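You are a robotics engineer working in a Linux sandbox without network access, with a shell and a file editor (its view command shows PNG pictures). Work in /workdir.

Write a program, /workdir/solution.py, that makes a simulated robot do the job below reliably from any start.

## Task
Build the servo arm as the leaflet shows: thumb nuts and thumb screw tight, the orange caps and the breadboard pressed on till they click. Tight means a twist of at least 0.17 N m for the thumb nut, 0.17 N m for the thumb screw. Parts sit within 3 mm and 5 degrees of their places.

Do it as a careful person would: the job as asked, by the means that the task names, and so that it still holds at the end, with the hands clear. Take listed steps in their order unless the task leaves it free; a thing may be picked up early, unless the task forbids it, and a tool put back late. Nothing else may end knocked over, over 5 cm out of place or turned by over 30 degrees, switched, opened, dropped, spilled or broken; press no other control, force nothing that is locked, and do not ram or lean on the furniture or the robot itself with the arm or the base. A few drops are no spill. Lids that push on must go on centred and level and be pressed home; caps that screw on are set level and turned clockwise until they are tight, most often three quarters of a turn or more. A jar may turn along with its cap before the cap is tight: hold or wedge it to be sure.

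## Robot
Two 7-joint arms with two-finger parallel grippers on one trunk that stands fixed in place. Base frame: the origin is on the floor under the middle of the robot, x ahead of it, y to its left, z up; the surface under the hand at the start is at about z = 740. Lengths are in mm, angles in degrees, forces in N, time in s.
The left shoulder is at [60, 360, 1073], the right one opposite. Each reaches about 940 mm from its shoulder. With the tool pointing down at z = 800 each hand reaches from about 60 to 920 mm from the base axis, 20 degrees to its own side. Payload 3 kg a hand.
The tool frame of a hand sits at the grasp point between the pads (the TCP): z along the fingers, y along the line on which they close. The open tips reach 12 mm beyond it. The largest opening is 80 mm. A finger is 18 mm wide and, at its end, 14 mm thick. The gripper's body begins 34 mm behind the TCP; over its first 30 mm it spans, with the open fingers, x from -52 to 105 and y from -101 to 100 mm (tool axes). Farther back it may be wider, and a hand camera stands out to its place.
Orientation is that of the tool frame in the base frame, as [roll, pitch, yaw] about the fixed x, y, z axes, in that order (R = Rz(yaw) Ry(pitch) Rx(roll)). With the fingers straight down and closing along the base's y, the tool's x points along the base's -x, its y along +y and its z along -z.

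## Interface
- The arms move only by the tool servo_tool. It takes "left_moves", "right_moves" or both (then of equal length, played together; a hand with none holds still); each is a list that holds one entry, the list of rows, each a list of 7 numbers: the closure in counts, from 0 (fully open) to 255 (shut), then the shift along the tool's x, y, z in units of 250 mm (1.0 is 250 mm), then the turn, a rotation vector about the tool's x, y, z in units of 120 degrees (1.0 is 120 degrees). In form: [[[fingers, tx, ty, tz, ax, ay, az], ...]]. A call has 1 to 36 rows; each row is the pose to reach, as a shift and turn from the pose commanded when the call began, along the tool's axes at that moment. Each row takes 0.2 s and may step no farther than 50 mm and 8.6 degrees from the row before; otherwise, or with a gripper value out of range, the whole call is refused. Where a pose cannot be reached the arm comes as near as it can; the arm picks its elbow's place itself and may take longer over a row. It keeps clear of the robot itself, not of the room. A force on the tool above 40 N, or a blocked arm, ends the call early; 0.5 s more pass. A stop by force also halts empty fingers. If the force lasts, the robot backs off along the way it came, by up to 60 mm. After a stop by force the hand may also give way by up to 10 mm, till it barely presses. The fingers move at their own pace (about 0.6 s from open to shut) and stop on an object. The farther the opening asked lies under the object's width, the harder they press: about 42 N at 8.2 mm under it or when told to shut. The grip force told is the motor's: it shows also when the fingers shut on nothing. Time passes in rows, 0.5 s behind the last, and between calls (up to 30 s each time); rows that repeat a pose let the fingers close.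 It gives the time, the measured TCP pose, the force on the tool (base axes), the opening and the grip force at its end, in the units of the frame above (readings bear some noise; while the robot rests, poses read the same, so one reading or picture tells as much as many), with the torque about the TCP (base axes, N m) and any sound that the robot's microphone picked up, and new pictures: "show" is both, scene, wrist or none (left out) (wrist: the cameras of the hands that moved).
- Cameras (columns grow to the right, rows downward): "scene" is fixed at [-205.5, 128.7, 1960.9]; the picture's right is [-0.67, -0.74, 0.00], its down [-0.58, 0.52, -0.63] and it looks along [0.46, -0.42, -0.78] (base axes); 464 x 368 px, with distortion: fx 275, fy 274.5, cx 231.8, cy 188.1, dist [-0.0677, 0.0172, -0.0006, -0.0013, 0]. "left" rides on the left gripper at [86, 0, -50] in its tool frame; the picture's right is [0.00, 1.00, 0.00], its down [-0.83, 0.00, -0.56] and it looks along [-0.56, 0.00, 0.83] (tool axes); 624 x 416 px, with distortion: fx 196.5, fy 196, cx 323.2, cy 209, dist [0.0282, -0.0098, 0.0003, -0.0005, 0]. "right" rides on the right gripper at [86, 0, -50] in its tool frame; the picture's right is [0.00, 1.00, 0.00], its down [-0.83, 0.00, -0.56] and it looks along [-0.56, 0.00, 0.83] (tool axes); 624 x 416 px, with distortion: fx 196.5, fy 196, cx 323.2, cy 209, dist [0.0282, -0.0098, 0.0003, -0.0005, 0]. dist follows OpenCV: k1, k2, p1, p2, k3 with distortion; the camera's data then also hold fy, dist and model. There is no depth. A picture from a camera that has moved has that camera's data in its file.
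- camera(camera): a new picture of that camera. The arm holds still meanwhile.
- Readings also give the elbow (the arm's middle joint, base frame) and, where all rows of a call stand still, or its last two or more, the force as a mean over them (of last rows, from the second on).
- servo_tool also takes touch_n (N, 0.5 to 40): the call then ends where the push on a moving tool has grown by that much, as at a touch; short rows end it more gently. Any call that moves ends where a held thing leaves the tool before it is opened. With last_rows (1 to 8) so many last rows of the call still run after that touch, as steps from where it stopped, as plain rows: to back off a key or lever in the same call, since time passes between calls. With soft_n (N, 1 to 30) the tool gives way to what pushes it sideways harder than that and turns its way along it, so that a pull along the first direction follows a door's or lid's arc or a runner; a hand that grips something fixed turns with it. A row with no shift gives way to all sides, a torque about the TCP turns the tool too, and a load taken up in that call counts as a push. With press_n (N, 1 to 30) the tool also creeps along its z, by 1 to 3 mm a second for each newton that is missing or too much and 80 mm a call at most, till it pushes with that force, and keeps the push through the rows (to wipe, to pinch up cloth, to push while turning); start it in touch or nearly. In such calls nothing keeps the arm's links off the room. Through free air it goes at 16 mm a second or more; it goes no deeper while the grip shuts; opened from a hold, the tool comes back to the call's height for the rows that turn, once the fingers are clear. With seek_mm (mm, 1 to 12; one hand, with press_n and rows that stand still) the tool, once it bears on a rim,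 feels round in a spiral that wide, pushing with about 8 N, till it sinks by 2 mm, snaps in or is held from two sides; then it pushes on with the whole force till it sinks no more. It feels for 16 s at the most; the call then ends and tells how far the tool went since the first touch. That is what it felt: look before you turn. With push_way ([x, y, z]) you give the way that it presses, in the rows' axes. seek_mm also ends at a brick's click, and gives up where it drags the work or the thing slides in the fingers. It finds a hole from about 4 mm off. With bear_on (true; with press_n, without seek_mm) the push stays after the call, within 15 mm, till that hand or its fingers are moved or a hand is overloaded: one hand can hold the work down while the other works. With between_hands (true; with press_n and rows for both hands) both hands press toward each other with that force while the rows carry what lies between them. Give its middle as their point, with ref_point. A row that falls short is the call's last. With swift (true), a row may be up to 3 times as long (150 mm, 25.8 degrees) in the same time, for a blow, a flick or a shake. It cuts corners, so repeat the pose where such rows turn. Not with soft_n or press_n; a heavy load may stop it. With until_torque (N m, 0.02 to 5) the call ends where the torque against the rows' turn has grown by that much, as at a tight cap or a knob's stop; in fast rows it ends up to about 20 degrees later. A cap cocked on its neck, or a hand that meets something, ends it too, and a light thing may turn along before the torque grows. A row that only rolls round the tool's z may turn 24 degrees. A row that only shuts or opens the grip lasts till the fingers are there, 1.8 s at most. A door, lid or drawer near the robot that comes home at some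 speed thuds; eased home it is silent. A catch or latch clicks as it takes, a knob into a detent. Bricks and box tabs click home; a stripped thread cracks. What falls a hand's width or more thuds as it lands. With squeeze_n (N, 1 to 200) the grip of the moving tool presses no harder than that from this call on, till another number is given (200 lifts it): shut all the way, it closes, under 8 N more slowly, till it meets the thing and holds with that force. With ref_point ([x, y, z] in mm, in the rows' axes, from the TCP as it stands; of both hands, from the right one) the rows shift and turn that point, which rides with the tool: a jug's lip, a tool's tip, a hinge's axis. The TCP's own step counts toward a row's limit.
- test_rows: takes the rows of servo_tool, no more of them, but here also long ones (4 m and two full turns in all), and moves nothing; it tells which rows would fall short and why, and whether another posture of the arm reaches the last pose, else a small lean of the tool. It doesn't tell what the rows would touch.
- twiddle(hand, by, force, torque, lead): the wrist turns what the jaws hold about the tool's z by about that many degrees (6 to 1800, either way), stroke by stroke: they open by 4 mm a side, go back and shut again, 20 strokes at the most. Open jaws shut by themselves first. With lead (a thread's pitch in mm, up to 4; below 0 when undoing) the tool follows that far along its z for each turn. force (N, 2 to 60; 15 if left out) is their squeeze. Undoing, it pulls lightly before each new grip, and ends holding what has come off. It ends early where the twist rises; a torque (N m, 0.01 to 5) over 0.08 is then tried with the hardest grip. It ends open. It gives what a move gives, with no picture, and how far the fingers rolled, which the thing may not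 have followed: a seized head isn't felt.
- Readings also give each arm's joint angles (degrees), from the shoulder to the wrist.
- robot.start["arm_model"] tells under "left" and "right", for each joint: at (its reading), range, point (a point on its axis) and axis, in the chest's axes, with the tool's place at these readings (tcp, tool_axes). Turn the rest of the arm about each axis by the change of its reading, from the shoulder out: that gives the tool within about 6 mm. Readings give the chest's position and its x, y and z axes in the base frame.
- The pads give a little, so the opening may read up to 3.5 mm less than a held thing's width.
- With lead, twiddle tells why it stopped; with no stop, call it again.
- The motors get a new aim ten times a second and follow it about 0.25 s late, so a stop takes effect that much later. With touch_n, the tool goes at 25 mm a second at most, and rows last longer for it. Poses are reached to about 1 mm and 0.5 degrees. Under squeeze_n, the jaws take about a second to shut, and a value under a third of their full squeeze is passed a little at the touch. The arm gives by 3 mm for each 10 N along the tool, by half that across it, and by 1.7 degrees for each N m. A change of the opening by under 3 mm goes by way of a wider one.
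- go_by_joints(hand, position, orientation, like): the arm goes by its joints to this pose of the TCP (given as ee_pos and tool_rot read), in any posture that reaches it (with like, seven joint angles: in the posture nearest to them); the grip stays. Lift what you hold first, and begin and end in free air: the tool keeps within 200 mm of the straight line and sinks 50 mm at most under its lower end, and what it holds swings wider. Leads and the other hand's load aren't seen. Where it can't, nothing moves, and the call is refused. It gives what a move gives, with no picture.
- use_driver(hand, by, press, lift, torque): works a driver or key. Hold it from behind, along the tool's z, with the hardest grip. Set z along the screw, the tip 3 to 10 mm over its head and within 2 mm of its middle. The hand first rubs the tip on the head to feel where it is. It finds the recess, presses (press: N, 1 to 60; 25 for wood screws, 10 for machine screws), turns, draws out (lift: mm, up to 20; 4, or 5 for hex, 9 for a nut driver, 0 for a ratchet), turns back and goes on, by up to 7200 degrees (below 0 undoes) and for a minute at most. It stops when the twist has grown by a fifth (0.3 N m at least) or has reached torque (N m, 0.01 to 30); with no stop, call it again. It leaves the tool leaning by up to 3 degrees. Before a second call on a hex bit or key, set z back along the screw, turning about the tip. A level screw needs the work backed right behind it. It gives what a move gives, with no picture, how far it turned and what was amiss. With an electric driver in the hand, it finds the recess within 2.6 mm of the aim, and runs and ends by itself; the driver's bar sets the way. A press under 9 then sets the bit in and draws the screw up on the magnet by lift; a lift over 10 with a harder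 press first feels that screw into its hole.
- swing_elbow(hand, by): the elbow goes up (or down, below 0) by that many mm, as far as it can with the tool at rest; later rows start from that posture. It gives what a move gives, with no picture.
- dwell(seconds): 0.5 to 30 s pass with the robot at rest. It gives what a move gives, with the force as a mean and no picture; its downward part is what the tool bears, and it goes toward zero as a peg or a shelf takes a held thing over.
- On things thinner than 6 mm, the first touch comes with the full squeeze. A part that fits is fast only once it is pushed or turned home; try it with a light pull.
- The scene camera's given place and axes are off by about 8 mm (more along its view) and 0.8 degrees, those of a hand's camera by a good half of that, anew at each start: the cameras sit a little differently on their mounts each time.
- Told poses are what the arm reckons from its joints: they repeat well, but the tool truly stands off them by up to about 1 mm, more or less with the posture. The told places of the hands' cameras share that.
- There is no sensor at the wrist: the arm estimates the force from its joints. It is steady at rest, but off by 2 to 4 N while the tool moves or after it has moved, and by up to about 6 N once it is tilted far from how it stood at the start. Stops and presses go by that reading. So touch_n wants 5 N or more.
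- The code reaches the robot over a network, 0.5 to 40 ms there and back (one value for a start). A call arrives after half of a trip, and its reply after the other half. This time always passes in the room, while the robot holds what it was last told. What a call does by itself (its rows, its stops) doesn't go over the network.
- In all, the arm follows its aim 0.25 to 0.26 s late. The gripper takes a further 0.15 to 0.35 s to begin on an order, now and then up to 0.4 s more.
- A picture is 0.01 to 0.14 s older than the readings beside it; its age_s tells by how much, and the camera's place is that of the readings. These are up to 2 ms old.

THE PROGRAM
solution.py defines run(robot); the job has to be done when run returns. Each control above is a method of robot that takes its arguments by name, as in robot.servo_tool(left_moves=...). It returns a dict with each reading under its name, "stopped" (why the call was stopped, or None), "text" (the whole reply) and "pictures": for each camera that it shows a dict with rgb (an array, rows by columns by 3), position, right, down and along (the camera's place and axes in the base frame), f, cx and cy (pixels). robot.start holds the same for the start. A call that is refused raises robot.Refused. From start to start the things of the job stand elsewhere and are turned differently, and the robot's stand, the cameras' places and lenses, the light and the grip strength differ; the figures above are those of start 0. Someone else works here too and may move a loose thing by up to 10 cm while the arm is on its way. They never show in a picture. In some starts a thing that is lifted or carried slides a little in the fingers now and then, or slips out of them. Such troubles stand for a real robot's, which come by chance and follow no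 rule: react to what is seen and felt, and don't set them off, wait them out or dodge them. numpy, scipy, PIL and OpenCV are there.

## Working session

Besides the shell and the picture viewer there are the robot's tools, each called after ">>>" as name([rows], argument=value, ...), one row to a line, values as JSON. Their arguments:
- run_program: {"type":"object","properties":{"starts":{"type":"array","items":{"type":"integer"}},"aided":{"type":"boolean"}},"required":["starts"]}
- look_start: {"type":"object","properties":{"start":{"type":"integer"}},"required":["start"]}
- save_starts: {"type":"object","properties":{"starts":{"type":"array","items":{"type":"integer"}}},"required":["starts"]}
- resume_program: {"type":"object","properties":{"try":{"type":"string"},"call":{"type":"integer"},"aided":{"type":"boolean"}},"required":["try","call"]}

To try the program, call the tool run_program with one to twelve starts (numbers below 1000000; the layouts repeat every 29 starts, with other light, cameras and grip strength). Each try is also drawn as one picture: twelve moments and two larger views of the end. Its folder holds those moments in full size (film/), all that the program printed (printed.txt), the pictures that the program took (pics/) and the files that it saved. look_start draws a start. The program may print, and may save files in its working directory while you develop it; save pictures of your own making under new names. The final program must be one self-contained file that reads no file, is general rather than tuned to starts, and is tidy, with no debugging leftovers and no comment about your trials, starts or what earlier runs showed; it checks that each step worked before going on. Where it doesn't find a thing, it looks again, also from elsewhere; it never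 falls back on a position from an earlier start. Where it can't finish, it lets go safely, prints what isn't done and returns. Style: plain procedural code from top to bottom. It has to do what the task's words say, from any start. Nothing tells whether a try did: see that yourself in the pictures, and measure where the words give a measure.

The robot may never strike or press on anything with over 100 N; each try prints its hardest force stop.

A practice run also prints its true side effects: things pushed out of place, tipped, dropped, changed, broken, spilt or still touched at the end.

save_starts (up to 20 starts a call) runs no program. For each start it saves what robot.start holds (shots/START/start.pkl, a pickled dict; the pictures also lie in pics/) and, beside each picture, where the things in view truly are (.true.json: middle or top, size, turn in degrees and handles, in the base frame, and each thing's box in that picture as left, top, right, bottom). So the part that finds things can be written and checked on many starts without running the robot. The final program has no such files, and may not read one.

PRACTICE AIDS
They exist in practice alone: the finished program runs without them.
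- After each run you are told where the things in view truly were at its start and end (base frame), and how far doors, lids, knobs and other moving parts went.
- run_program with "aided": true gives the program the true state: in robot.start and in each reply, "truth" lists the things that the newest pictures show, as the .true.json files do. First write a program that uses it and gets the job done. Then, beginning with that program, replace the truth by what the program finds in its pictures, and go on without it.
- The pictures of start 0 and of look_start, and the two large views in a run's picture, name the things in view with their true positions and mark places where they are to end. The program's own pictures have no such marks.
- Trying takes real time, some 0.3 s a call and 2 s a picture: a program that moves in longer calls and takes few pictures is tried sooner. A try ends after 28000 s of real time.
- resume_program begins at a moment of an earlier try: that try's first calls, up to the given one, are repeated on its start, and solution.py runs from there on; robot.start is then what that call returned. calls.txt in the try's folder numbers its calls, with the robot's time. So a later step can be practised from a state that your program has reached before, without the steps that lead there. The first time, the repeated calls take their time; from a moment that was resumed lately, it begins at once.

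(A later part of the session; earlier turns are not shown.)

```bash
cd /workdir; cat dev/src/10_head.py dev/src/20_kit.py dev/src/25_move.py dev/src/80_run.py; cat dev/hs.py dev/go.sh
```

```text
"""Builds the servo arm from the kit on the mat, in the order of its leaflet.

Lengths are in mm and angles in degrees; a pose is a 4 x 4 matrix. A part's frame lies in the
middle of its underside, with x along its length. A hand's frame is its tool frame turned over:
z points away from the finger tips, y is the line on which they close, the camera is on the -x side.
Pixels are complex numbers (column + 1j * row). Parts are found and measured by fitting the edges
of their models to the pictures of the hand cameras.
"""
import itertools
import re

import cv2
import numpy as np
from numpy.linalg import inv, norm
from scipy.spatial import KDTree
from scipy.spatial.transform import Rotation


class Trouble(Exception):
    """The job cannot go on."""


class Dropped(Exception):
    """A part has left the fingers."""


# ------------------------------------------------------------------ poses

def pose(x=0, y=0, z=0, yaw=0, pitch=0, roll=0):
    matrix = np.eye(4)
    matrix[:3, :3] = Rotation.from_euler('xyz', [roll, pitch, yaw], degrees=True).as_matrix()
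    matrix[:3, 3] = x, y, z
    return matrix


def nudge(vector):
    """The pose given by a shift and a rotation vector."""
    matrix = pose(*vector[:3])
    matrix[:3, :3] = Rotation.from_rotvec(vector[3:], degrees=True).as_matrix()
    return matrix


def as_vector(matrix):
    return np.r_[matrix[:3, 3], Rotation.from_matrix(matrix[:3, :3]).as_rotvec(degrees=True)]


def carry(matrix, points):
    return points @ matrix[:3, :3].T + matrix[:3, 3]


def raised(matrix, by):
    return pose(z=by) @ matrix


def yaw_of(matrix):
    return np.degrees(np.arctan2(matrix[1, 0], matrix[0, 0]))


def wrap(angle, period=360):
    return (angle + period / 2) % period - period / 2


def grid(*axes):
    return np.array(list(itertools.product(*axes)), float)


def span(half, step):
    count = int(round(half / step))
    return np.arange(-count, count + 1) * step


# ------------------------------------------------------------------ the kit

def ring(radius, x=0, y=0):
    angles = np.arange(28) * np.pi / 14
    return np.c_[x + radius * np.cos(angles), y + radius * np.sin(angles)]


def oblong(length, width, x=0, y=0, back=0, front=0):
    """A rectangle whose corners at -x and +x are rounded by `back` and `front`."""
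    corners = []
    for k, (sx, sy, radius) in enumerate(((1, 1, front), (-1, 1, back), (-1, -1, back), (1, -1, front))):
        angles = np.radians(90 * k + np.linspace(0, 90, 7 if radius else 1))
        corners.append(np.c_[x + sx * (length / 2 - radius) + radius * np.cos(angles),
                             y + sy * (width / 2 - radius) + radius * np.sin(angles)])
    return np.vstack(corners)


def gear(teeth, root, tip, x, y, phase=0):
    corners = []
    for k, (radius, side) in itertools.product(range(teeth), ((root, -1), (tip, -0.6), (tip, 0.6), (root, 1))):
        angle = np.radians(phase + k * 360 / teeth) + side / radius
        corners.append((x + radius * np.cos(angle), y + radius * np.sin(angle)))
    return np.array(corners)


def prism(outline, low, high, shows='', holes=()):
    """An upright solid. `shows` names its edges that a camera sees: top, bottom, sides."""
    outline = np.array(outline, float)
    hull = cv2.convexHull(outline.astype(np.float32))[:, 0].astype(float)
    normals = (np.roll(hull, -1, 0) - hull)[:, ::-1] * [1, -1]
    normals /= norm(normals, axis=1, keepdims=True)
    faces = np.vstack([np.c_[normals, np.zeros(len(hull)), -(normals * hull).sum(1)],
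                       [0, 0, 1, -high], [0, 0, -1, low]])
    return dict(outline=outline, low=low, high=high, shows=shows, holes=holes, faces=faces)


def pin(radius, x, y, low, high):
    """A round pin with a chamfered tip."""
    return [prism(ring(radius, x, y), low, high - 1, 's'), prism(ring(radius - 1.05, x, y), high - 1, high, 't')]


def plate(thickness):
    return [prism(oblong(108, 36, back=5, front=5), 0, thickness, 'tb',
                  [ring(3.5, 42), ring(3.5, -42), oblong(41, 21)])]


def claw_finger(side):
    arm = [(-21.7, -7.65), (9.65, -10.8), (30.1, 3.95), (45.4, 7.3), (45.45, 11.85), (26.95, 11.95), (7.5, 0.4),
           (-21.7, 6.35)]
    tab = [(-17.5, -4.8), (1.7, -8.3), (1.7, 0.45), (-17.5, 4.25)]
    return [prism(gear(20, 10.76, 13.04, -34.4, 1.15 * side, -4.5 * side), 0, 6, 't', [ring(3.3, -34.4, 1.15 * side)]),
            prism((np.array(arm) * [1, side])[::side], 0, 6, 't'),
            prism((np.array(tab) * [1, side])[::side], 6, 14, 't')]


SHAPES = {
    'base': [prism(oblong(329.6, 103.9, back=6, front=40), 0, 8.85, 'tb'), *pin(5, -125, 0, 9, 58),
             *pin(3, -62, 0, 9, 53), *pin(3, 22, 0, 9, 53), prism(ring(4, 112), 9, 25, 's')],
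    'boom': [prism(oblong(173.2, 43.9, back=7.5, front=3), 0, 5, 'tb',
                   [ring(2.6, -68.5), oblong(24, 13, 31, -6)]
                   + [ring(2.5, x - 68.5, y) for x, y in grid((-8, 8), (-8, 8))]
                   + [ring(1.55, x, y) for x, y in grid(np.arange(-40.5, 8, 16), (-14, 14))]),
             prism(oblong(6, 42, 83.5), 5, 12.4, 'tbs'),
             prism(ring(4.65, 53.5, 12), 5, 12, 't'), *pin(3, 53.5, 12, 12, 30.5),
             prism(ring(4.65, 53.5, -12), 5, 12, 't'), *pin(3, 53.5, -12, 12, 30.5)],
    'clamp': plate(8),
    'mount': plate(5),
    'counterweight': [prism(ring(27.35), 1, 19.1, 'tbs'), prism(ring(26), 19.1, 20, '', [ring(6.4)])],
    'breadboard': [prism(oblong(46.9, 34.9), 9.1, 16.8, 'tbs'), prism(oblong(46.9, 34.9), 0, 9.1),
                   prism(oblong(19.5, 7, -7.7), 16.8, 19.8, 't'), prism(ring(3.3, 15, 9), 16.8, 29, 'ts')],
    'pan servo': [prism(oblong(39.5, 19.7), 0, 35.7, 'tbs'),
                  prism(oblong(54, 18), 26, 28.4, 't', [ring(1.9, x, y) for x, y in grid((-24, 24), (-5, 5))]),
                  prism(oblong(8, 8, 10), 36.7, 44, 'ts', [ring(2.1, 10)])],
    'right claw finger': claw_finger(1),
    'left claw finger': claw_finger(-1),
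    'cover': [prism(oblong(24, 46, back=5, front=5), 0, 4, 'tb', [ring(3.5, 0, 12), ring(3.5, 0, -12)])],
    'horn': [prism(ring(16), 7.3, 11.7, 'tbs', [ring(2.7)]), prism(ring(7), 0, 7.3),
             *(prism(ring(1.1, x, y), 11.7, 17, 'ts') for x, y in grid((-8, 8), (-8, 8)))],
    'claw servo': [prism(oblong(22.5, 11.8), 0, 21.7, 'tbs'), prism(oblong(32, 11.4), 16.4, 18.4, 't'),
                   prism(gear(10, 4.5, 6.5, 5.5, 0), 22.7, 29.5, 't'), prism(ring(1.95, 5.5), 29.5, 30.3, 't')],
    'thumb screw': [prism(ring(12.3), 21, 31, 'tbs'), prism(ring(7), 16, 21), prism(ring(2), 0, 16)],
    'thumb nut': [prism(ring(12.25), 5, 14, 'tbs', [ring(3.1)]), prism(ring(7), 0, 5)],
    'glide post': [prism(ring(8), 0, 52, 'tbs'), prism(ring(7), 52, 53)],
    'cap': [prism(ring(7), 0, 10.5, 'tbs'), prism(ring(5.5), 10.5, 12)],
    'sleeve': [prism(ring(7.8), 0.2, 23.85, 'tbs', [ring(3.4)])],
}


def walk(outline, step):
    """Evenly spaced points of an outline, and its direction there."""
    corners = np.vstack([outline, outline[:1]])
    sides = np.diff(corners, axis=0)
    run = np.r_[0, np.cumsum(norm(sides, axis=1))]
    count = max(8, int(run[-1] / step))
    at = (np.arange(count) + 0.5) * run[-1] / count
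    k = np.searchsorted(run, at) - 1
    ways = sides[k] / np.diff(run)[k, None]
    return corners[k] + ways * (at - run[k])[:, None], ways


def edge_table(shape):
    """Rows of point, direction, the normals of the two faces that meet there, and the prism's number."""
    rows = []
    for k, solid in enumerate(shape):
        low, high, shows = solid['low'], solid['high'], solid['shows']
        loops = [(hole, high, 1) for hole in solid['holes']]
        loops += [(solid['outline'], z, up) for letter, z, up in (('t', high, 1), ('b', low, -1)) if letter in shows]
        for outline, z, up in loops:
            for (x, y), (dx, dy) in zip(*walk(outline, 1.3)):
                rows.append([x, y, z, dx, dy, 0, dy, -dx, 0, 0, 0, up, k])
        if 's' in shows:
            sides = np.roll(solid['outline'], -1, 0) - solid['outline']
            for (x, y), (ax, ay), (bx, by) in zip(solid['outline'], np.roll(sides, 1, 0), sides):
                for z in np.arange(low + 0.9, high, 1.8):
                    rows.append([x, y, z, 0, 0, 1, ay, -ax, 0, by, -bx, 0, k])
    return np.array(rows)


def top_points(shape):
    """Points all over a shape's upper faces: what a hand from above could meet."""
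    points = []
    for solid in shape:
        inner = grid(span(170, 8), span(56, 8), [solid['high']])
        inside = (inner @ solid['faces'][:-2, :3].T + solid['faces'][:-2, 3]).max(1) < 0
        rim = walk(solid['outline'], 3)[0]
        points += [inner[inside], np.c_[rim, np.full(len(rim), solid['high'])]]
    return np.vstack(points)


def hand_shape(width):
    """What of a hand stands in its camera's view."""
    fingers = [prism(oblong(20, thick, 0, side * (width + thick) / 2), low, high)
               for side in (-1, 1) for thick, low, high in ((15, -10, 7), (28, 7, 34))]
    return fingers + [prism(oblong(48, 206), 31, 90)]


EDGES = {kind: edge_table(shape) for kind, shape in SHAPES.items()}
TOPS = {kind: top_points(shape) for kind, shape in SHAPES.items()}

# The edges of an open finger's pad that stand out in its camera's view, in the hand's frame.
PAD_EDGES = np.array([[(8.8, 41, 5.9), (8.8, 48.4, 5.9)], [(8.8, 48.4, 6), (-8.8, 48.4, 6)],
                      [(-8.8, 49.4, 6), (-8.8, 49.4, -9)], [(-8.8, 49, -9.1), (-8.8, 41, -9.1)]])
# Turns that leave a part as it was; 0 stands for any.
SYMMETRY = {'mount': 180, 'clamp': 180, 'cover': 180, 'horn': 90, 'counterweight': 0, 'thumb screw': 0,
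            'thumb nut': 0, 'glide post': 0, 'cap': 0, 'sleeve': 0}
# Parts that come on rests or in a holder, and how far that lifts them.
PROPPED = {'mount': 8, 'clamp': 8, 'boom': 8, 'cover': 8, 'thumb screw': 2}

# Grasps, as x, y and height of the finger tips on the part, the hand's turn on it (None: any), and the width.
GRASPS = {
    'base': (22, 0, 25, None, 6),
    'counterweight': (0, 0, 9, None, 56),
    'sleeve': (0, 0, 10, None, 16),
    'glide post': (0, 0, 32, None, 16),
    'mount': (0, 0, 1.4, 0, 36),
    'pan servo': (0, 0, 27.2, 0, 19.7),
    'clamp': (0, 0, 2.6, 0, 36),
    'thumb nut': (0, 0, 5, None, 24.5),
    'horn': (0, 0, 4, None, 32),
    'boom': (-15, 0, -3, 0, 44),
    'thumb screw': (0, 0, 23, None, 24.6),
    'claw servo': (-7.5, 0, 17.4, 0, 11.8),
    'right claw finger': (-5, -2.7, 8.5, -10.7, 8.7),
    'left claw finger': (-5, 2.7, 8.5, 10.7, 8.7),
    'cover': (0, 0, 0.7, 0, 46),
    'cap': (0, 0, 6.3, None, 14),
    'breadboard': (0, 0, 5, 0, 35),
}
# The leaflet: each part, the part that guides it, its place on that one, and how far it slides down to get there.
STEPS = [dict(zip(('kind', 'host', 'place', 'slide'), row)) for row in (
    ('counterweight', 'base', (-125, 0, 9), 49),
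    ('counterweight', 'base', (-125, 0, 29), 29),
    ('sleeve', 'base', (-62, 0, 9), 44),
    ('sleeve', 'base', (22, 0, 9), 44),
    ('glide post', 'base', (112, 0, 9), 19),
    ('mount', 'base', (-20, 0, 33), 20),
    ('pan servo', 'mount', (0, 0, -21), 26),
    ('clamp', 'base', (-20, 0, 38), 15),
    ('thumb nut', 'base', (-62, 0, 46), 7),
    ('thumb nut', 'base', (22, 0, 46), 7),
    ('horn', 'pan servo', (10, 0, 38.3), 5.7),
    ('boom', 'horn', (68.5, 0, 11.7), 5.3),
    ('thumb screw', 'boom', (-68.5, 0, -11), 16),
    ('claw servo', 'boom', (31, -6, -11.4), 16.4),
    ('right claw finger', 'boom', (87.9, -13.15, 12), 18.5),
    ('left claw finger', 'boom', (87.9, 13.15, 12), 18.5),
    ('cover', 'boom', (53.5, 0, 18), 12.5),
    ('cap', 'boom', (53.5, -12, 22), 8.5),
    ('cap', 'boom', (53.5, 12, 22), 8.5),
    ('breadboard', 'base', (-125, 0, 49), 9),
)]

# Threaded parts: how far above its place each meets its thread, and the thread's pitch.
THREAD = {'thumb nut': 6, 'thumb screw': 4.5}
PITCH = {'thumb nut': 1, 'thumb screw': 0.7}
PRESSED = ('cap', 'breadboard')
# Parts that can swing once they are on: the pivot, and how far they are likely to go.
SWINGS = {'boom': (-68.5, 0, 0.7), 'right claw finger': (-34.4, 1.15, 3), 'left claw finger': (-34.4, -1.15, 3)}

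# ------------------------------------------------------------------ the robot

HANDS = ('left', 'right')
SIDE = {'left': 1, 'right': -1}
FLIP = np.diag([-1.0, 1, -1, 1])
TIP = 12

machine = None
reading = None                     # the robot's latest reply
closure = {'left': 0, 'right': 0}  # what each gripper was last told
mounts = {}                        # each camera's pose on its hand
parts = []                         # each with its kind, pose and state: loose, held or built
built = {}                         # the part of each kind that went on last
sounds = []                        # what the microphone has picked up
mat = {}                           # the mat's height, the outline of the kit on it, and the rests


def hand_pose(hand):
    roll, pitch, yaw = reading[hand + '_tool_rot']
    return pose(*reading[hand + '_ee_pos'], yaw, pitch, roll) @ FLIP


def shoulder_to_wrist(hand, place):
    return place[:3, 3] + 207 * place[:3, 2] - (60, 360 * SIDE[hand], 1073)


def wrist_turn(hand, place):
    """How far the last joint stands from the middle of its range."""
    x, y, _ = shoulder_to_wrist(hand, place)
    return wrap(yaw_of(place) - np.degrees(np.arctan2(y, x)) + 45 * SIDE[hand])


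def reach_to_spare(hand, place):
    wrist = shoulder_to_wrist(hand, place)
    along = wrist @ place[:3, 2]
    return 719 - np.hypot(along, np.sqrt(wrist @ wrist - along ** 2) - 88)


def servo(hand, places, **options):
    """Takes a hand through a list of poses, one row each."""
    global reading
    back = inv(hand_pose(hand) @ FLIP)
    rows = [[closure[hand], *(as_vector(back @ place @ FLIP) / np.repeat([250, 120], 3)).tolist()] for place in places]
    reading = machine.servo_tool(**{hand + '_moves': [rows]}, **options)
    sounds.extend(re.findall(r'\w+', ' '.join(re.findall(r'heard: (.*)', reading['text']))))
    load = held_by(hand)
    if load and closure[hand] == 255 and reading[hand + '_gripper_width'] < 0.5 * GRASPS[load['kind']][4]:
        forget(load)
        raise Dropped
    return not reading['stopped']


def move(hand, target, step=40, rest=0, **options):
    """Moves a hand straight to a pose, `step` mm a row, turning the way that its wrist can."""
    start = hand_pose(hand)
    turn = wrap(yaw_of(target) - yaw_of(start))
    turn += 360 * round((wrist_turn(hand, target) - wrist_turn(hand, start) - turn) / 360)
    first, last = (as_vector(pose(yaw=-yaw_of(place)) @ place) for place in (start, target))
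    lean = last[3:] - first[3:]
    shift = target[:3, 3] - start[:3, 3]
    count = int(max(norm(shift) / step, np.hypot(turn, norm(lean)) / 8)) + 1
    places = [pose(*start[:3, 3] + share * shift, yaw_of(start) + share * turn)
              @ nudge(np.r_[0, 0, 0, first[3:] + share * lean]) for share in np.arange(1, count + 1) / count]
    places += [target] * rest
    return all(servo(hand, places[k:k + 20], **options) for k in range(0, len(places), 20))


def settle(hand, target, within=0.35):
    """Moves to a pose and works off what the joints' friction leaves."""
    move(hand, target, step=10, rest=1)
    for _ in range(4):
        error = as_vector(inv(hand_pose(hand)) @ target)
        if norm(error[:2]) < within and abs(error[2]) < 0.8 and norm(error[3:]) < 0.6:
            break
        servo(hand, [hand_pose(hand) @ nudge(0.7 * error)])


def counts(width):
    return round(255 * (1 - width / 80))


def set_fingers(hand, width):
    closure[hand] = counts(width)
    servo(hand, [hand_pose(hand)] * 3)


def held_by(hand):
    return next((part for part in parts if part['state'] == 'held' and part['hand'] == hand), None)


def forget(part):
    parts[:] = [other for other in parts if other is not part]


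def loose(kind):
    return [part for part in parts if part['kind'] == kind and part['state'] == 'loose']


def standing_points(things):
    return np.vstack([carry(part['pose'], TOPS[part['kind']]) for part in things if part['state'] != 'held']
                     + [mat['rests']])


def travel(hand, target):
    """Goes to a pose over the top of everything on the mat."""
    load = held_by(hand)
    hang = max(TIP, -load['grip'][2, 3]) if load else TIP
    start = hand_pose(hand)
    height = max(standing_points(parts)[:, 2].max() + hang + 14, start[2, 3] - 40, target[2, 3])
    if height > start[2, 3] + 2:
        move(hand, raised(start, height - start[2, 3]), step=20)
    move(hand, raised(target, height - target[2, 3]), step=30 if load else 45)
    if height > target[2, 3] + 2:
        move(hand, target, step=20)


def park(hand):
    """Takes a hand up and to its own side, out of the other's way."""
    if SIDE[hand] * hand_pose(hand)[1, 3] < 400 or hand_pose(hand)[2, 3] < mat['height'] + 150:
        travel(hand, pose(560, 430 * SIDE[hand], mat['height'] + 190))


def take_over(hand):
    park(HANDS[hand == 'left'])



def run(robot):
    global machine, reading
    machine, reading = robot, robot.start
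    pending = list(STEPS)
    try:
        survey()
        bring_base_near()
        while pending:
            carry_out(pending[0])
            pending.pop(0)
        true_up()
        print('The servo arm is built.')
    except (Trouble, robot.Refused) as trouble:
        print('Stopped:', trouble)
        print('Not fitted:', ', '.join(step['kind'] for step in pending) or 'nothing')
    for hand in HANDS:
        park(hand)
"""dev harness: logging, overlays, checkpoints"""
import sys,os,time,glob; sys.path.insert(0,'/workdir/dev')
from dv import *
LAST=[0]; LOG=None; NCALL=[0]; NLOOK=[0]; TRUTH={}; VERB=[1]
def log(*a):
    print(*a,file=LOG,flush=True)
def f1(v): return '['+' '.join(f'{x:.1f}' for x in v)+']'
def f2(v): return '['+' '.join(f'{x:.2f}' for x in v)+']'
class Wrap:
    def __init__(s,r): s.r=r; s.start=r.start; s.Refused=r.Refused
    def __getattr__(s,n):
        f=getattr(s.r,n)
        def g(**k):
            NCALL[0]+=1; r=f(**k); LAST[0]=r
            for t in r.get('truth') or []: TRUTH.setdefault(t['name'],[]).append(t)
            extra=[l for l in r['text'].split('\n') if not l.startswith(('time','left_','right_','chest','truth')) and 'joints allow a turn' not in l]
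            if extra and n!='camera': log('    !',NCALL[0],n,' | '.join(extra).replace('the force on the tool changed by as much as was asked; the commanded pose now lies on the row\'s line, as far along as the tool got','TOUCH')[:500])
            return r
        return g
_servo=C.servo
def servo(hand,places,**o):
    t0=time.time(); ok=_servo(hand,places,**o); r=C.reading; e=hand_pose(hand)[:3,3]-places[-1][:3,3]; a=as_vector(inv(places[-1])@hand_pose(hand))[3:]
    if 'show' not in o: log(f"  {NCALL[0]} {sys._getframe(2).f_code.co_name[:9]:9s} {hand[0]} n{len(places)} {f1(places[-1][:3,3])} y{yaw_of(places[-1]):.0f} e{f1(e)} {norm(a):.1f} F{f1(r[hand+'_ft_force'])} Tz{r[hand+'_torque'][2]:.2f} w{r[hand+'_gripper_width']}/{r[hand+'_finger_force']} t{r['time']:.0f} {time.time()-t0:.1f}s",o or '')
    return ok
C.servo=servo
_look=C.look
def look(hand,*sub,**k):
    b=C.built['base']; old={id(p):(p['grip'].copy() if p['state']=='held' else p['pose'].copy()) for p in C.parts}; mh=C.mat['height']
    pre=pickle.dumps((C.parts,C.built,C.mat,C.mounts,[[id(q) for q in C.parts].index(id(p)) for p in sub])); t0=time.time()
    pic=_look(hand,*sub,**k); NLOOK[0]+=1; o=[]
    for p in C.parts:
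        if p.get('seen') is None: continue
        if p['state']=='held': o.append(f"HELD {p['kind']} {p['seen']:.2f} d{f1(as_vector(p['grip'])[:3]-as_vector(old[id(p)])[:3])} r{f1(as_vector(p['grip']@inv(old[id(p)]))[3:])}")
        elif any(p is q for q in sub): o.append(f"SUB {p['kind']} {p['seen']:.2f} d{f1(as_vector(inv(old[id(p)])@p['pose'])[[0,1,5]])}")
        elif p['state']=='built': o.append(f"{p['kind'][:5]}:{p['seen']*100:.0f}")
        elif p['seen']<.4: o.append(f"?{p['kind'][:5]}:{p['seen']*100:.0f}")
    o+=truth_err([p for p in C.parts if p['state']=='held' or any(p is q for q in sub)])
    log(f"  LOOK {NCALL[0]} dz{C.mat['height']-mh:.2f} mat{C.mat['height']:.1f}",'; '.join(o),f'{time.time()-t0:.1f}s')
    os.makedirs('ov',exist_ok=True); pickle.dump((pre,LAST[0]['pictures'][hand],{k:v for k,v in C.reading.items() if k!='pictures'},hand,C.parts,pic['place']),open(f'ov/{NCALL[0]}.pkl','wb'))
    return pic
C.look=look
NAMES={'base':'arm base','mount':'servo mount','clamp':'servo clamp','cap':' cap','sleeve':'sleeve','horn':'horn','boom':'boom','cover':'cover'}
def truth_of(p,T=None):
    T=T if T is not None else (LAST[0].get('truth') or [])
    P=np.vstack([np.c_[q['outline'],np.full(len(q['outline']),z)] for q in SHAPES[p['kind']] for z in (q['low'],q['high'])]); c=carry(p['pose'],(P.min(0)+P.max(0))/2)
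    c_=[t for t in T if NAMES.get(p['kind'],p['kind']) in t['name']]
    if not c_: return None
    t=min(c_,key=lambda t:norm(c-t['centre'])); per=SYMMETRY.get(p['kind'],360)
    return t,c-t['centre'],(wrap(yaw_of(p['pose'])-t['yaw'],min(per,180)) if per else 0)
def truth_err(ps):
    o=[]
    for p in ps:
        r=truth_of(p)
        if r: o.append(f"T-{p['kind'][:5]}{f1(r[1])}{r[2]:.0f}"+(f" tilt{r[0]['tilt']}" if r[0].get('tilt') else ''))
    return o
def key(r): return f"{r['time']:.0f}_{r['left_ee_pos'][0]:.0f}_{r['right_ee_pos'][0]:.0f}"
def ckpt(tag,**extra):
    d=os.path.basename(os.getcwd())
    pickle.dump((tag,NCALL[0],C.parts,C.built,C.mat,(C.mounts,),C.closure,extra),open(f'/workdir/dev/ckpt/{d}_{NCALL[0]}.pkl','wb'))
    log(f'=== {tag} call {NCALL[0]} t {C.reading["time"]:.0f} real {time.time()-T0[0]:.0f}')
T0=[0]
def begin(robot,resume=None):
    global LOG
    LOG=open('log.txt','w'); C.machine=Wrap(robot); C.reading=robot.start; T0[0]=time.time()
    if resume:
        tag,NCALL[0],p,b,m,mo,cl,extra=pickle.load(open(f'/workdir/dev/ckpt/{resume[0]}_{resume[1]}.pkl','rb'))
        C.parts[:]=p; C.built.update(b); C.mat.update(m); C.mounts.update(mo[0]); C.closure.update(cl); return extra
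def rel():
    b=C.built['base']['pose']; log('  REL base',f1(b[:3,3]),f'{yaw_of(b):.1f}','; '.join(f"{p['kind'][:6]} {f1(as_vector(inv(b)@p['pose'])[[0,1,2,5]])}" for p in C.parts if p['state']=='built' and p['kind']!='base'))
def grab(k):
    step=STEPS[k]; host=C.built[step['host']]
    options = [(best_carry(part, seat(step, host)), part) for part in parts if part['kind'] == step['kind'] and part['state'] == 'loose']
    (_,hand,grip,goal),part=min(options,key=lambda o:o[0][0] if o[0] else np.inf); spin = yaw_of(goal) - yaw_of(seat(step, host))
    assert C.pick(part,hand,grip)
    def aim(h): return raised(seat(step, host) @ pose(0,0, 0, spin) @ inv(part['grip']), h)
    slide=step['slide']; C.travel(hand,aim(slide+30)); C.look(hand,C.built['base'],part); C.move(hand,aim(slide+8),step=8); C.look(hand,C.built['base'],part); C.settle(hand,aim(slide+2))
    return part,hand,aim,slide
def st(tag,hand,aim):
    r=C.reading; log(tag,NCALL[0],f2(as_vector(inv(aim(0))@hand_pose(hand))),'F',r[hand+'_ft_force'],'T',r[hand+'_torque'],'w',r[hand+'_gripper_width'],r[hand+'_finger_force'],'t',r['time'],f'real {time.time()-T0[0]:.0f}')

def alltruth():
    log('  TRUTH',' | '.join(f"{t['name'][-12:]} {t['centre']} y{t['yaw']:.0f} t{t['tilt']}" for t in (v[-1] for v in TRUTH.values())))
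_search=C.search_mat
def search_mat(kind):
    log('  SEARCH',kind,NCALL[0],'missing',missing_kinds()); ckpt('presearch',k=K[0]); old={id(p):p['pose'].copy() for p in C.parts}
    try: _search(kind)
    finally:
        log('  FOUND',[(p['kind'],f1(p['pose'][:3,3]),round(yaw_of(p['pose'])),truth_err([p])) for p in C.parts if id(p) not in old],'missing',missing_kinds()); alltruth()
C.search_mat=search_mat
K=[0]
def steps(k0,k1,skip=()):
    import traceback
    try:
        if k0<-1: C.survey(); ckpt('survey',k=-1); log('  SURVEY',' '.join(truth_err(C.parts)))
        if k0<0: C.bring_base_near(); ckpt('base',k=0)
        for k in range(max(k0,0),k1):
            if k in skip: continue
            K[0]=k; C.carry_out(STEPS[k]); ckpt(STEPS[k]['kind'],k=k+1); rel()
        if k1==20: C.true_up(); rel()
        for h in HANDS: C.park(h)
        alltruth()
        log('DONE')
    except Exception: log('FAILED',traceback.format_exc()); print(traceback.format_exc())
#!/bin/bash
# go.sh [RUN CALL [KEND]] : write a dev stub
bash /workdir/dev/mk.sh
if [ -z "$1" ]; then B="begin(robot); steps(-2,20)"; else B="steps(begin(robot,('$1',$2))['k'],${3:-20})"; fi
cat > /workdir/solution.py <<EOT
import sys
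sys.path.insert(0,'/workdir/dev')
from hs import *
def run(robot):
    $B
EOT
```

```bash
cd /workdir; cat dev/src/30_see.py dev/src/50_look.py
```

```text
# ------------------------------------------------------------------ pictures

def prepare(picture, hand, place):
    """Readies a picture taken by `hand` from the hand pose `place`."""
    image = cv2.GaussianBlur(picture['rgb'].astype(np.float32), (0, 0), 0.6)
    lens = [float(value) for value in (picture['f'], picture['fy'], picture['cx'], picture['cy'], *picture['dist'])]
    return dict(image=image, field=edge_field(image), lens=lens, hand=hand, place=place,
                shape=hand_shape(reading[hand + '_gripper_width']))


def edge_field(image):
    """How the edges of an image run, whatever their contrast: twice their angle, as a complex number."""
    dx = cv2.Sobel(image, cv2.CV_32F, 1, 0) / 8
    dy = cv2.Sobel(image, cv2.CV_32F, 0, 1) / 8
    xx, yy, xy = (np.einsum('ijk,ijk->ij', a, b) for a, b in ((dx, dx), (dy, dy), (dx, dy)))
    return (xx - yy + 2j * xy) / (xx + yy + 30)


def camera_of(picture):
    return picture['place'] @ mounts[picture['hand']]


def project(picture, points):
    fx, fy, cx, cy, k1, k2, p1, p2, k3 = picture['lens']
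    seen = carry(inv(camera_of(picture)).astype(points.dtype), points)
    ray = (seen[..., 0] + 1j * seen[..., 1]) / np.maximum(seen[..., 2], 1)
    r2 = np.minimum(abs(ray) ** 2, 4.5)
    skew = p2 + 1j * p1
    ray = ray * (1 + k1 * r2 + k2 * r2 ** 2 + k3 * r2 ** 3) + 2 * skew * r2 + np.conj(skew) * ray ** 2 * (r2 < 4.5)
    return fx * ray.real + cx + 1j * (fy * ray.imag + cy)


def sample(image, pixels, how=cv2.INTER_LINEAR):
    if np.iscomplexobj(image):
        return sample(image.view(np.float32).reshape(*image.shape, 2), pixels, how) @ np.array([1, 1j], np.complex64)
    return cv2.remap(image, pixels.real.astype(np.float32), pixels.imag.astype(np.float32), how)


def hidden(solid, points, eye):
    """Which points a prism hides from the eye, all in the prism's frame."""
    start = points @ solid['faces'][:, :3].T + solid['faces'][:, 3] + 0.1
    rate = (eye - points) @ solid['faces'][:, :3].T
    share = -start / np.where(abs(rate) < 1e-9, 1e-9, rate)
    return np.where(rate < 0, share, 0).max(1) < np.where(rate < 0, 1, share).min(1)


def in_sight(picture, points, others):
    """Which points lie in the picture, and behind neither the hand nor any of the other parts."""
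    height, width = picture['field'].shape
    pixels = project(picture, points)
    clear = (abs(pixels.real - width / 2) < width / 2 - 6) & (abs(pixels.imag - height / 2) < height / 2 - 6)
    eye = camera_of(picture)[:3, 3]
    screens = [(picture['shape'], picture['place'])] + [(SHAPES[part['kind']], part['pose']) for part in others]
    for shape, place in screens:
        local, local_eye = carry(inv(place), points), carry(inv(place), eye)
        for solid in shape:
            low = np.r_[solid['outline'].min(0), solid['low']]
            high = np.r_[solid['outline'].max(0), solid['high']]
            near = clear & (np.maximum(local, local_eye) > low).all(1) & (np.minimum(local, local_eye) < high).all(1)
            if near.any():
                clear[near] = ~hidden(solid, local[near], local_eye)
    return clear


def edges_facing(kind, eye):
    """The edges of a part by itself that an eye sees, in the part's frame."""
    edges = EDGES[kind]
    first, second = (((eye - edges[:, :3]) * edges[:, k:k + 3]).sum(1) > 0 for k in (6, 9))
    keep = np.where(edges[:, 5] == 1, first != second, first | second)
    for k, solid in enumerate(SHAPES[kind]):
        keep &= (edges[:, 12] == k) | ~hidden(solid, edges[:, :3], eye)
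    return edges[keep]


def sighting(picture, kind, place, movers=(), others=(), within=260):
    """The edges that a picture should show of a part. `movers` are the (key, frame) pairs that may shift it."""
    eye = camera_of(picture)[:3, 3]
    edges = edges_facing(kind, carry(inv(place), eye))
    points, ways = carry(place, edges[:, :3]), edges[:, 3:6] @ place[:3, :3].T
    keep = (norm(points - eye, axis=1) < within) & in_sight(picture, points, others)
    return dict(picture=picture, points=points[keep], ways=ways[keep], movers=list(movers))


def motion(movers, shifts):
    """The motion, in the room's frame, that shifts give to a sighting with these movers."""
    total = np.eye(4)
    for key, frame in movers:
        if key in shifts:
            total = total @ frame @ nudge(shifts[key]) @ inv(frame)
    return total


def outline_in_picture(seen, shifts):
    """A sighting's points, their pixels, the edges' normals there, and pixels per mm along the edges."""
    points = carry(motion(seen['movers'], shifts), seen['points'])
    pixels = project(seen['picture'], points)
    along = (project(seen['picture'], points + 0.01 * seen['ways']) - pixels) / 0.01
    return points, pixels, 1j * along / abs(along), abs(along)


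def nearest_edges(picture, pixels, normals, window):
    """How far along each normal the picture's edge lies, and how strong it is."""
    steps = span(window + 1, 0.5)
    profile = sum(sample(picture['image'], pixels[:, None] + normals[:, None] * (steps + side), cv2.INTER_CUBIC)
                  for side in (-0.7j, 0.7j)) / 2
    slope = norm(profile[:, 2:] - profile[:, :-2], axis=2)
    before, here, after = slope[:, :-2], slope[:, 1:-1], slope[:, 2:]
    merit = (here >= after) * (here > before) * np.sqrt(here) * np.exp(-1.4 * (steps[2:-2] / window) ** 2)
    best = np.arange(len(pixels)), merit.argmax(1)
    bend = np.minimum(before[best] - 2 * here[best] + after[best], -1e-6)
    offsets = steps[2:-2][best[1]] + np.clip(0.25 * (before[best] - after[best]) / bend, -0.5, 0.5)
    return offsets, here[best] * (merit[best] > 0)


def fit(sightings, slack, shifts=(), windows=(3.5, 3, 2.5, 2, 1.5, 1.5)):
    """The shifts that lay the sightings on their pictures' edges; `slack` is how far each is likely to go."""
    keys = list(slack)
    spread = np.maximum(np.concatenate([slack[key] for key in keys]), 1e-3)
    start = np.concatenate([dict(shifts).get(key, np.zeros(6)) for key in keys])
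    now = start.copy()
    for window in windows:
        shifts = dict(zip(keys, now.reshape(-1, 6)))
        matrix, vector = np.diag(spread ** -2.0), (start - now) / spread ** 2
        for seen in sightings:
            if len(seen['points']) < 5:
                continue
            points, pixels, normals, scale = outline_in_picture(seen, shifts)
            offsets, strength = nearest_edges(seen['picture'], pixels, normals, window)
            weights = np.clip((strength - 3) / 15, 0, 1) * np.minimum(scale / 1.5, 1) / (2 + 32 * (offsets / window) ** 2)
            pull = np.stack([((project(seen['picture'], points + 0.01 * axis) - pixels) / normals).real / 0.01
                             for axis in np.eye(3)], 1)
            rates = np.zeros((len(points), len(now)))
            for key, frame in seen['movers']:
                k = 6 * keys.index(key)
                rates[:, k:k + 3] = pull @ frame[:3, :3]
                rates[:, k + 3:k + 6] = np.radians(np.cross(points - frame[:3, 3], pull)) @ frame[:3, :3]
            matrix += rates.T @ (rates * weights[:, None])
            vector += rates.T @ (offsets * weights)
        now = now + np.linalg.solve(matrix, vector)
    return dict(zip(keys, now.reshape(-1, 6)))


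def sweep(sightings, key, trials, shifts=()):
    """Of many trial shifts of one mover, the one with which the sightings suit their pictures best."""
    turns = Rotation.from_rotvec(trials[:, 3:], degrees=True).as_matrix()
    merit, count = np.zeros(len(trials)), 1
    for seen in sightings:
        if len(seen['points']) < 5:
            continue
        frame = dict(seen['movers'])[key]
        every = 1 + len(seen['points']) // 150
        points, _, normals, _ = (values[::every] for values in outline_in_picture(seen, shifts))
        moved = carry(frame, carry(inv(frame), points) @ turns.transpose(0, 2, 1) + trials[:, None, :3])
        merit += every * (sample(seen['picture']['field'], project(seen['picture'], moved)) @ normals ** -2).real
        count += len(seen['points'])
    return trials[np.argmax(merit / count - 0.002 * norm(trials, axis=1))]


def support(sightings, shifts):
    """The share of the sightings' edges that the pictures bear out."""
    hits = [np.zeros(5)]
    for seen in sightings:
        if len(seen['points']) >= 5:
            _, pixels, normals, _ = outline_in_picture(seen, shifts)
            offsets, strength = nearest_edges(seen['picture'], pixels, normals, 1.5)
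            agree = (sample(seen['picture']['field'], pixels[:, None])[:, 0] / normals ** 2).real
            hits.append((abs(offsets) < 0.8) & (strength > 4) & (agree > 0.1))
    return np.concatenate(hits).mean()


# ------------------------------------------------------------------ measuring from close by

def slack_of(part):
    """How far a part is likely to be from where it is thought to be."""
    turn = 1 if SYMMETRY.get(part['kind'], 360) else 0
    if part['state'] == 'held':
        return np.array([0.3, 0.3, 0.3, 1, 1, 0.5 * turn])
    if part['state'] == 'built' and part['kind'] != 'base':
        return np.array([0.3, 0.3, 0.1, 0, 0, SWINGS.get(part['kind'], [0.5 * turn])[-1]])
    return np.array([0.7, 0.7, 0, 0, 0, turn])


def wide_trials(part):
    """Shifts to try on a part that may have been moved, or have slid or swung."""
    kind = part['kind']
    if part['state'] == 'held':
        return grid([0], [0], span(12, 0.5), [0], span(20, 4) if SYMMETRY.get(kind, 360) else [0], [0])
    if part['state'] == 'built' and kind in SWINGS:
        return grid([0], [0], [0], [0], [0], SWINGS[kind][2] * span(6, 0.25))
    ways = span(2, 1) if 'host' in part else span(9, 1.5)
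    turns = span(3, 0.5) if kind in ('base', 'boom') else span(9, 3) if SYMMETRY.get(kind, 360) else [0]
    return grid(ways, ways, [0], [0], [0], turns)


def movers_of(part, place):
    """A part moves by itself, and with what it is built on."""
    if part['state'] == 'held':
        return [(id(part), place)]
    if 'host' not in part:
        return [('mat', np.eye(4)), (id(part), part['pose'])]
    return movers_of(part['host'], place) + [(id(part), part['pose'] @ pose(*SWINGS.get(part['kind'], (0, 0))[:2]))]


def line_of_sight(picture, part):
    """A frame with x along the camera's view of a part, and how poorly the part's size tells its distance."""
    points = EDGES[part['kind']][:, :3]
    middle = carry(part['pose'], points.mean(0))
    x, y, z = middle - camera_of(picture)[:3, 3]
    frame = pose(*middle, *np.degrees([np.arctan2(y, x), np.arctan2(-z, np.hypot(x, y))]))
    return frame, (0.15 * norm([x, y, z]) / norm(points[:, :2].std(0)), 0, 0, 0, 0, 0)


def look(hand, *subjects):
    """Takes a picture and measures anew the parts that it shows. The subjects may be some way off.

    Each part gets a 'seen' value: the share of its edges that the picture bears out, or None if it is out of sight.
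    """
    picture = take_picture(hand)
    place = picture['place']
    if held_by(hand):
        held_by(hand)['pose'] = place @ held_by(hand)['grip']
    views, slack = [], {'mat': (1, 1, 0.5, 0, 0, 0)}
    for part in parts:
        frame, slack['size', id(part)] = line_of_sight(picture, part)
        slack[id(part)] = slack_of(part)
        views.append(sighting(picture, part['kind'], part['pose'], [(('size', id(part)), frame)] + movers_of(part, place),
                              [other for other in parts if other is not part], 230))
    standing = [seen for seen in views if 'mat' in dict(seen['movers'])]
    start = {'mat': sweep(standing, 'mat', grid(span(4, 0.5), span(4, 0.5), [0], [0], [0], [0]))}
    shifts = fit(views, slack, start)
    for key, part in {id(part): part for part in subjects}.items():
        own = [seen for seen in views if key in dict(seen['movers'])]
        trials = wide_trials(part)
        wide = slack | {key: np.maximum(slack[key], abs(trials).max(0) / 2)}
        other = fit(views, wide, start | {key: sweep(own, key, trials, start)})
        if support(own, other) > support(own, shifts) + 0.06:
            shifts, slack = other, wide
    for part, seen in zip(parts, views):
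        part['seen'] = support([seen], shifts) if len(seen['points']) > 25 else None
        if part['kind'] != 'base' and (part['seen'] or 0) < 0.4:
            shifts[id(part)] = np.zeros(6)
    for part, seen in zip(parts, views):
        part['pose'] = motion(seen['movers'][1:], shifts) @ part['pose']
        if part['state'] == 'held':
            part['grip'] = inv(place) @ part['pose']
    mat['height'] += shifts['mat'][2]
    return picture
```

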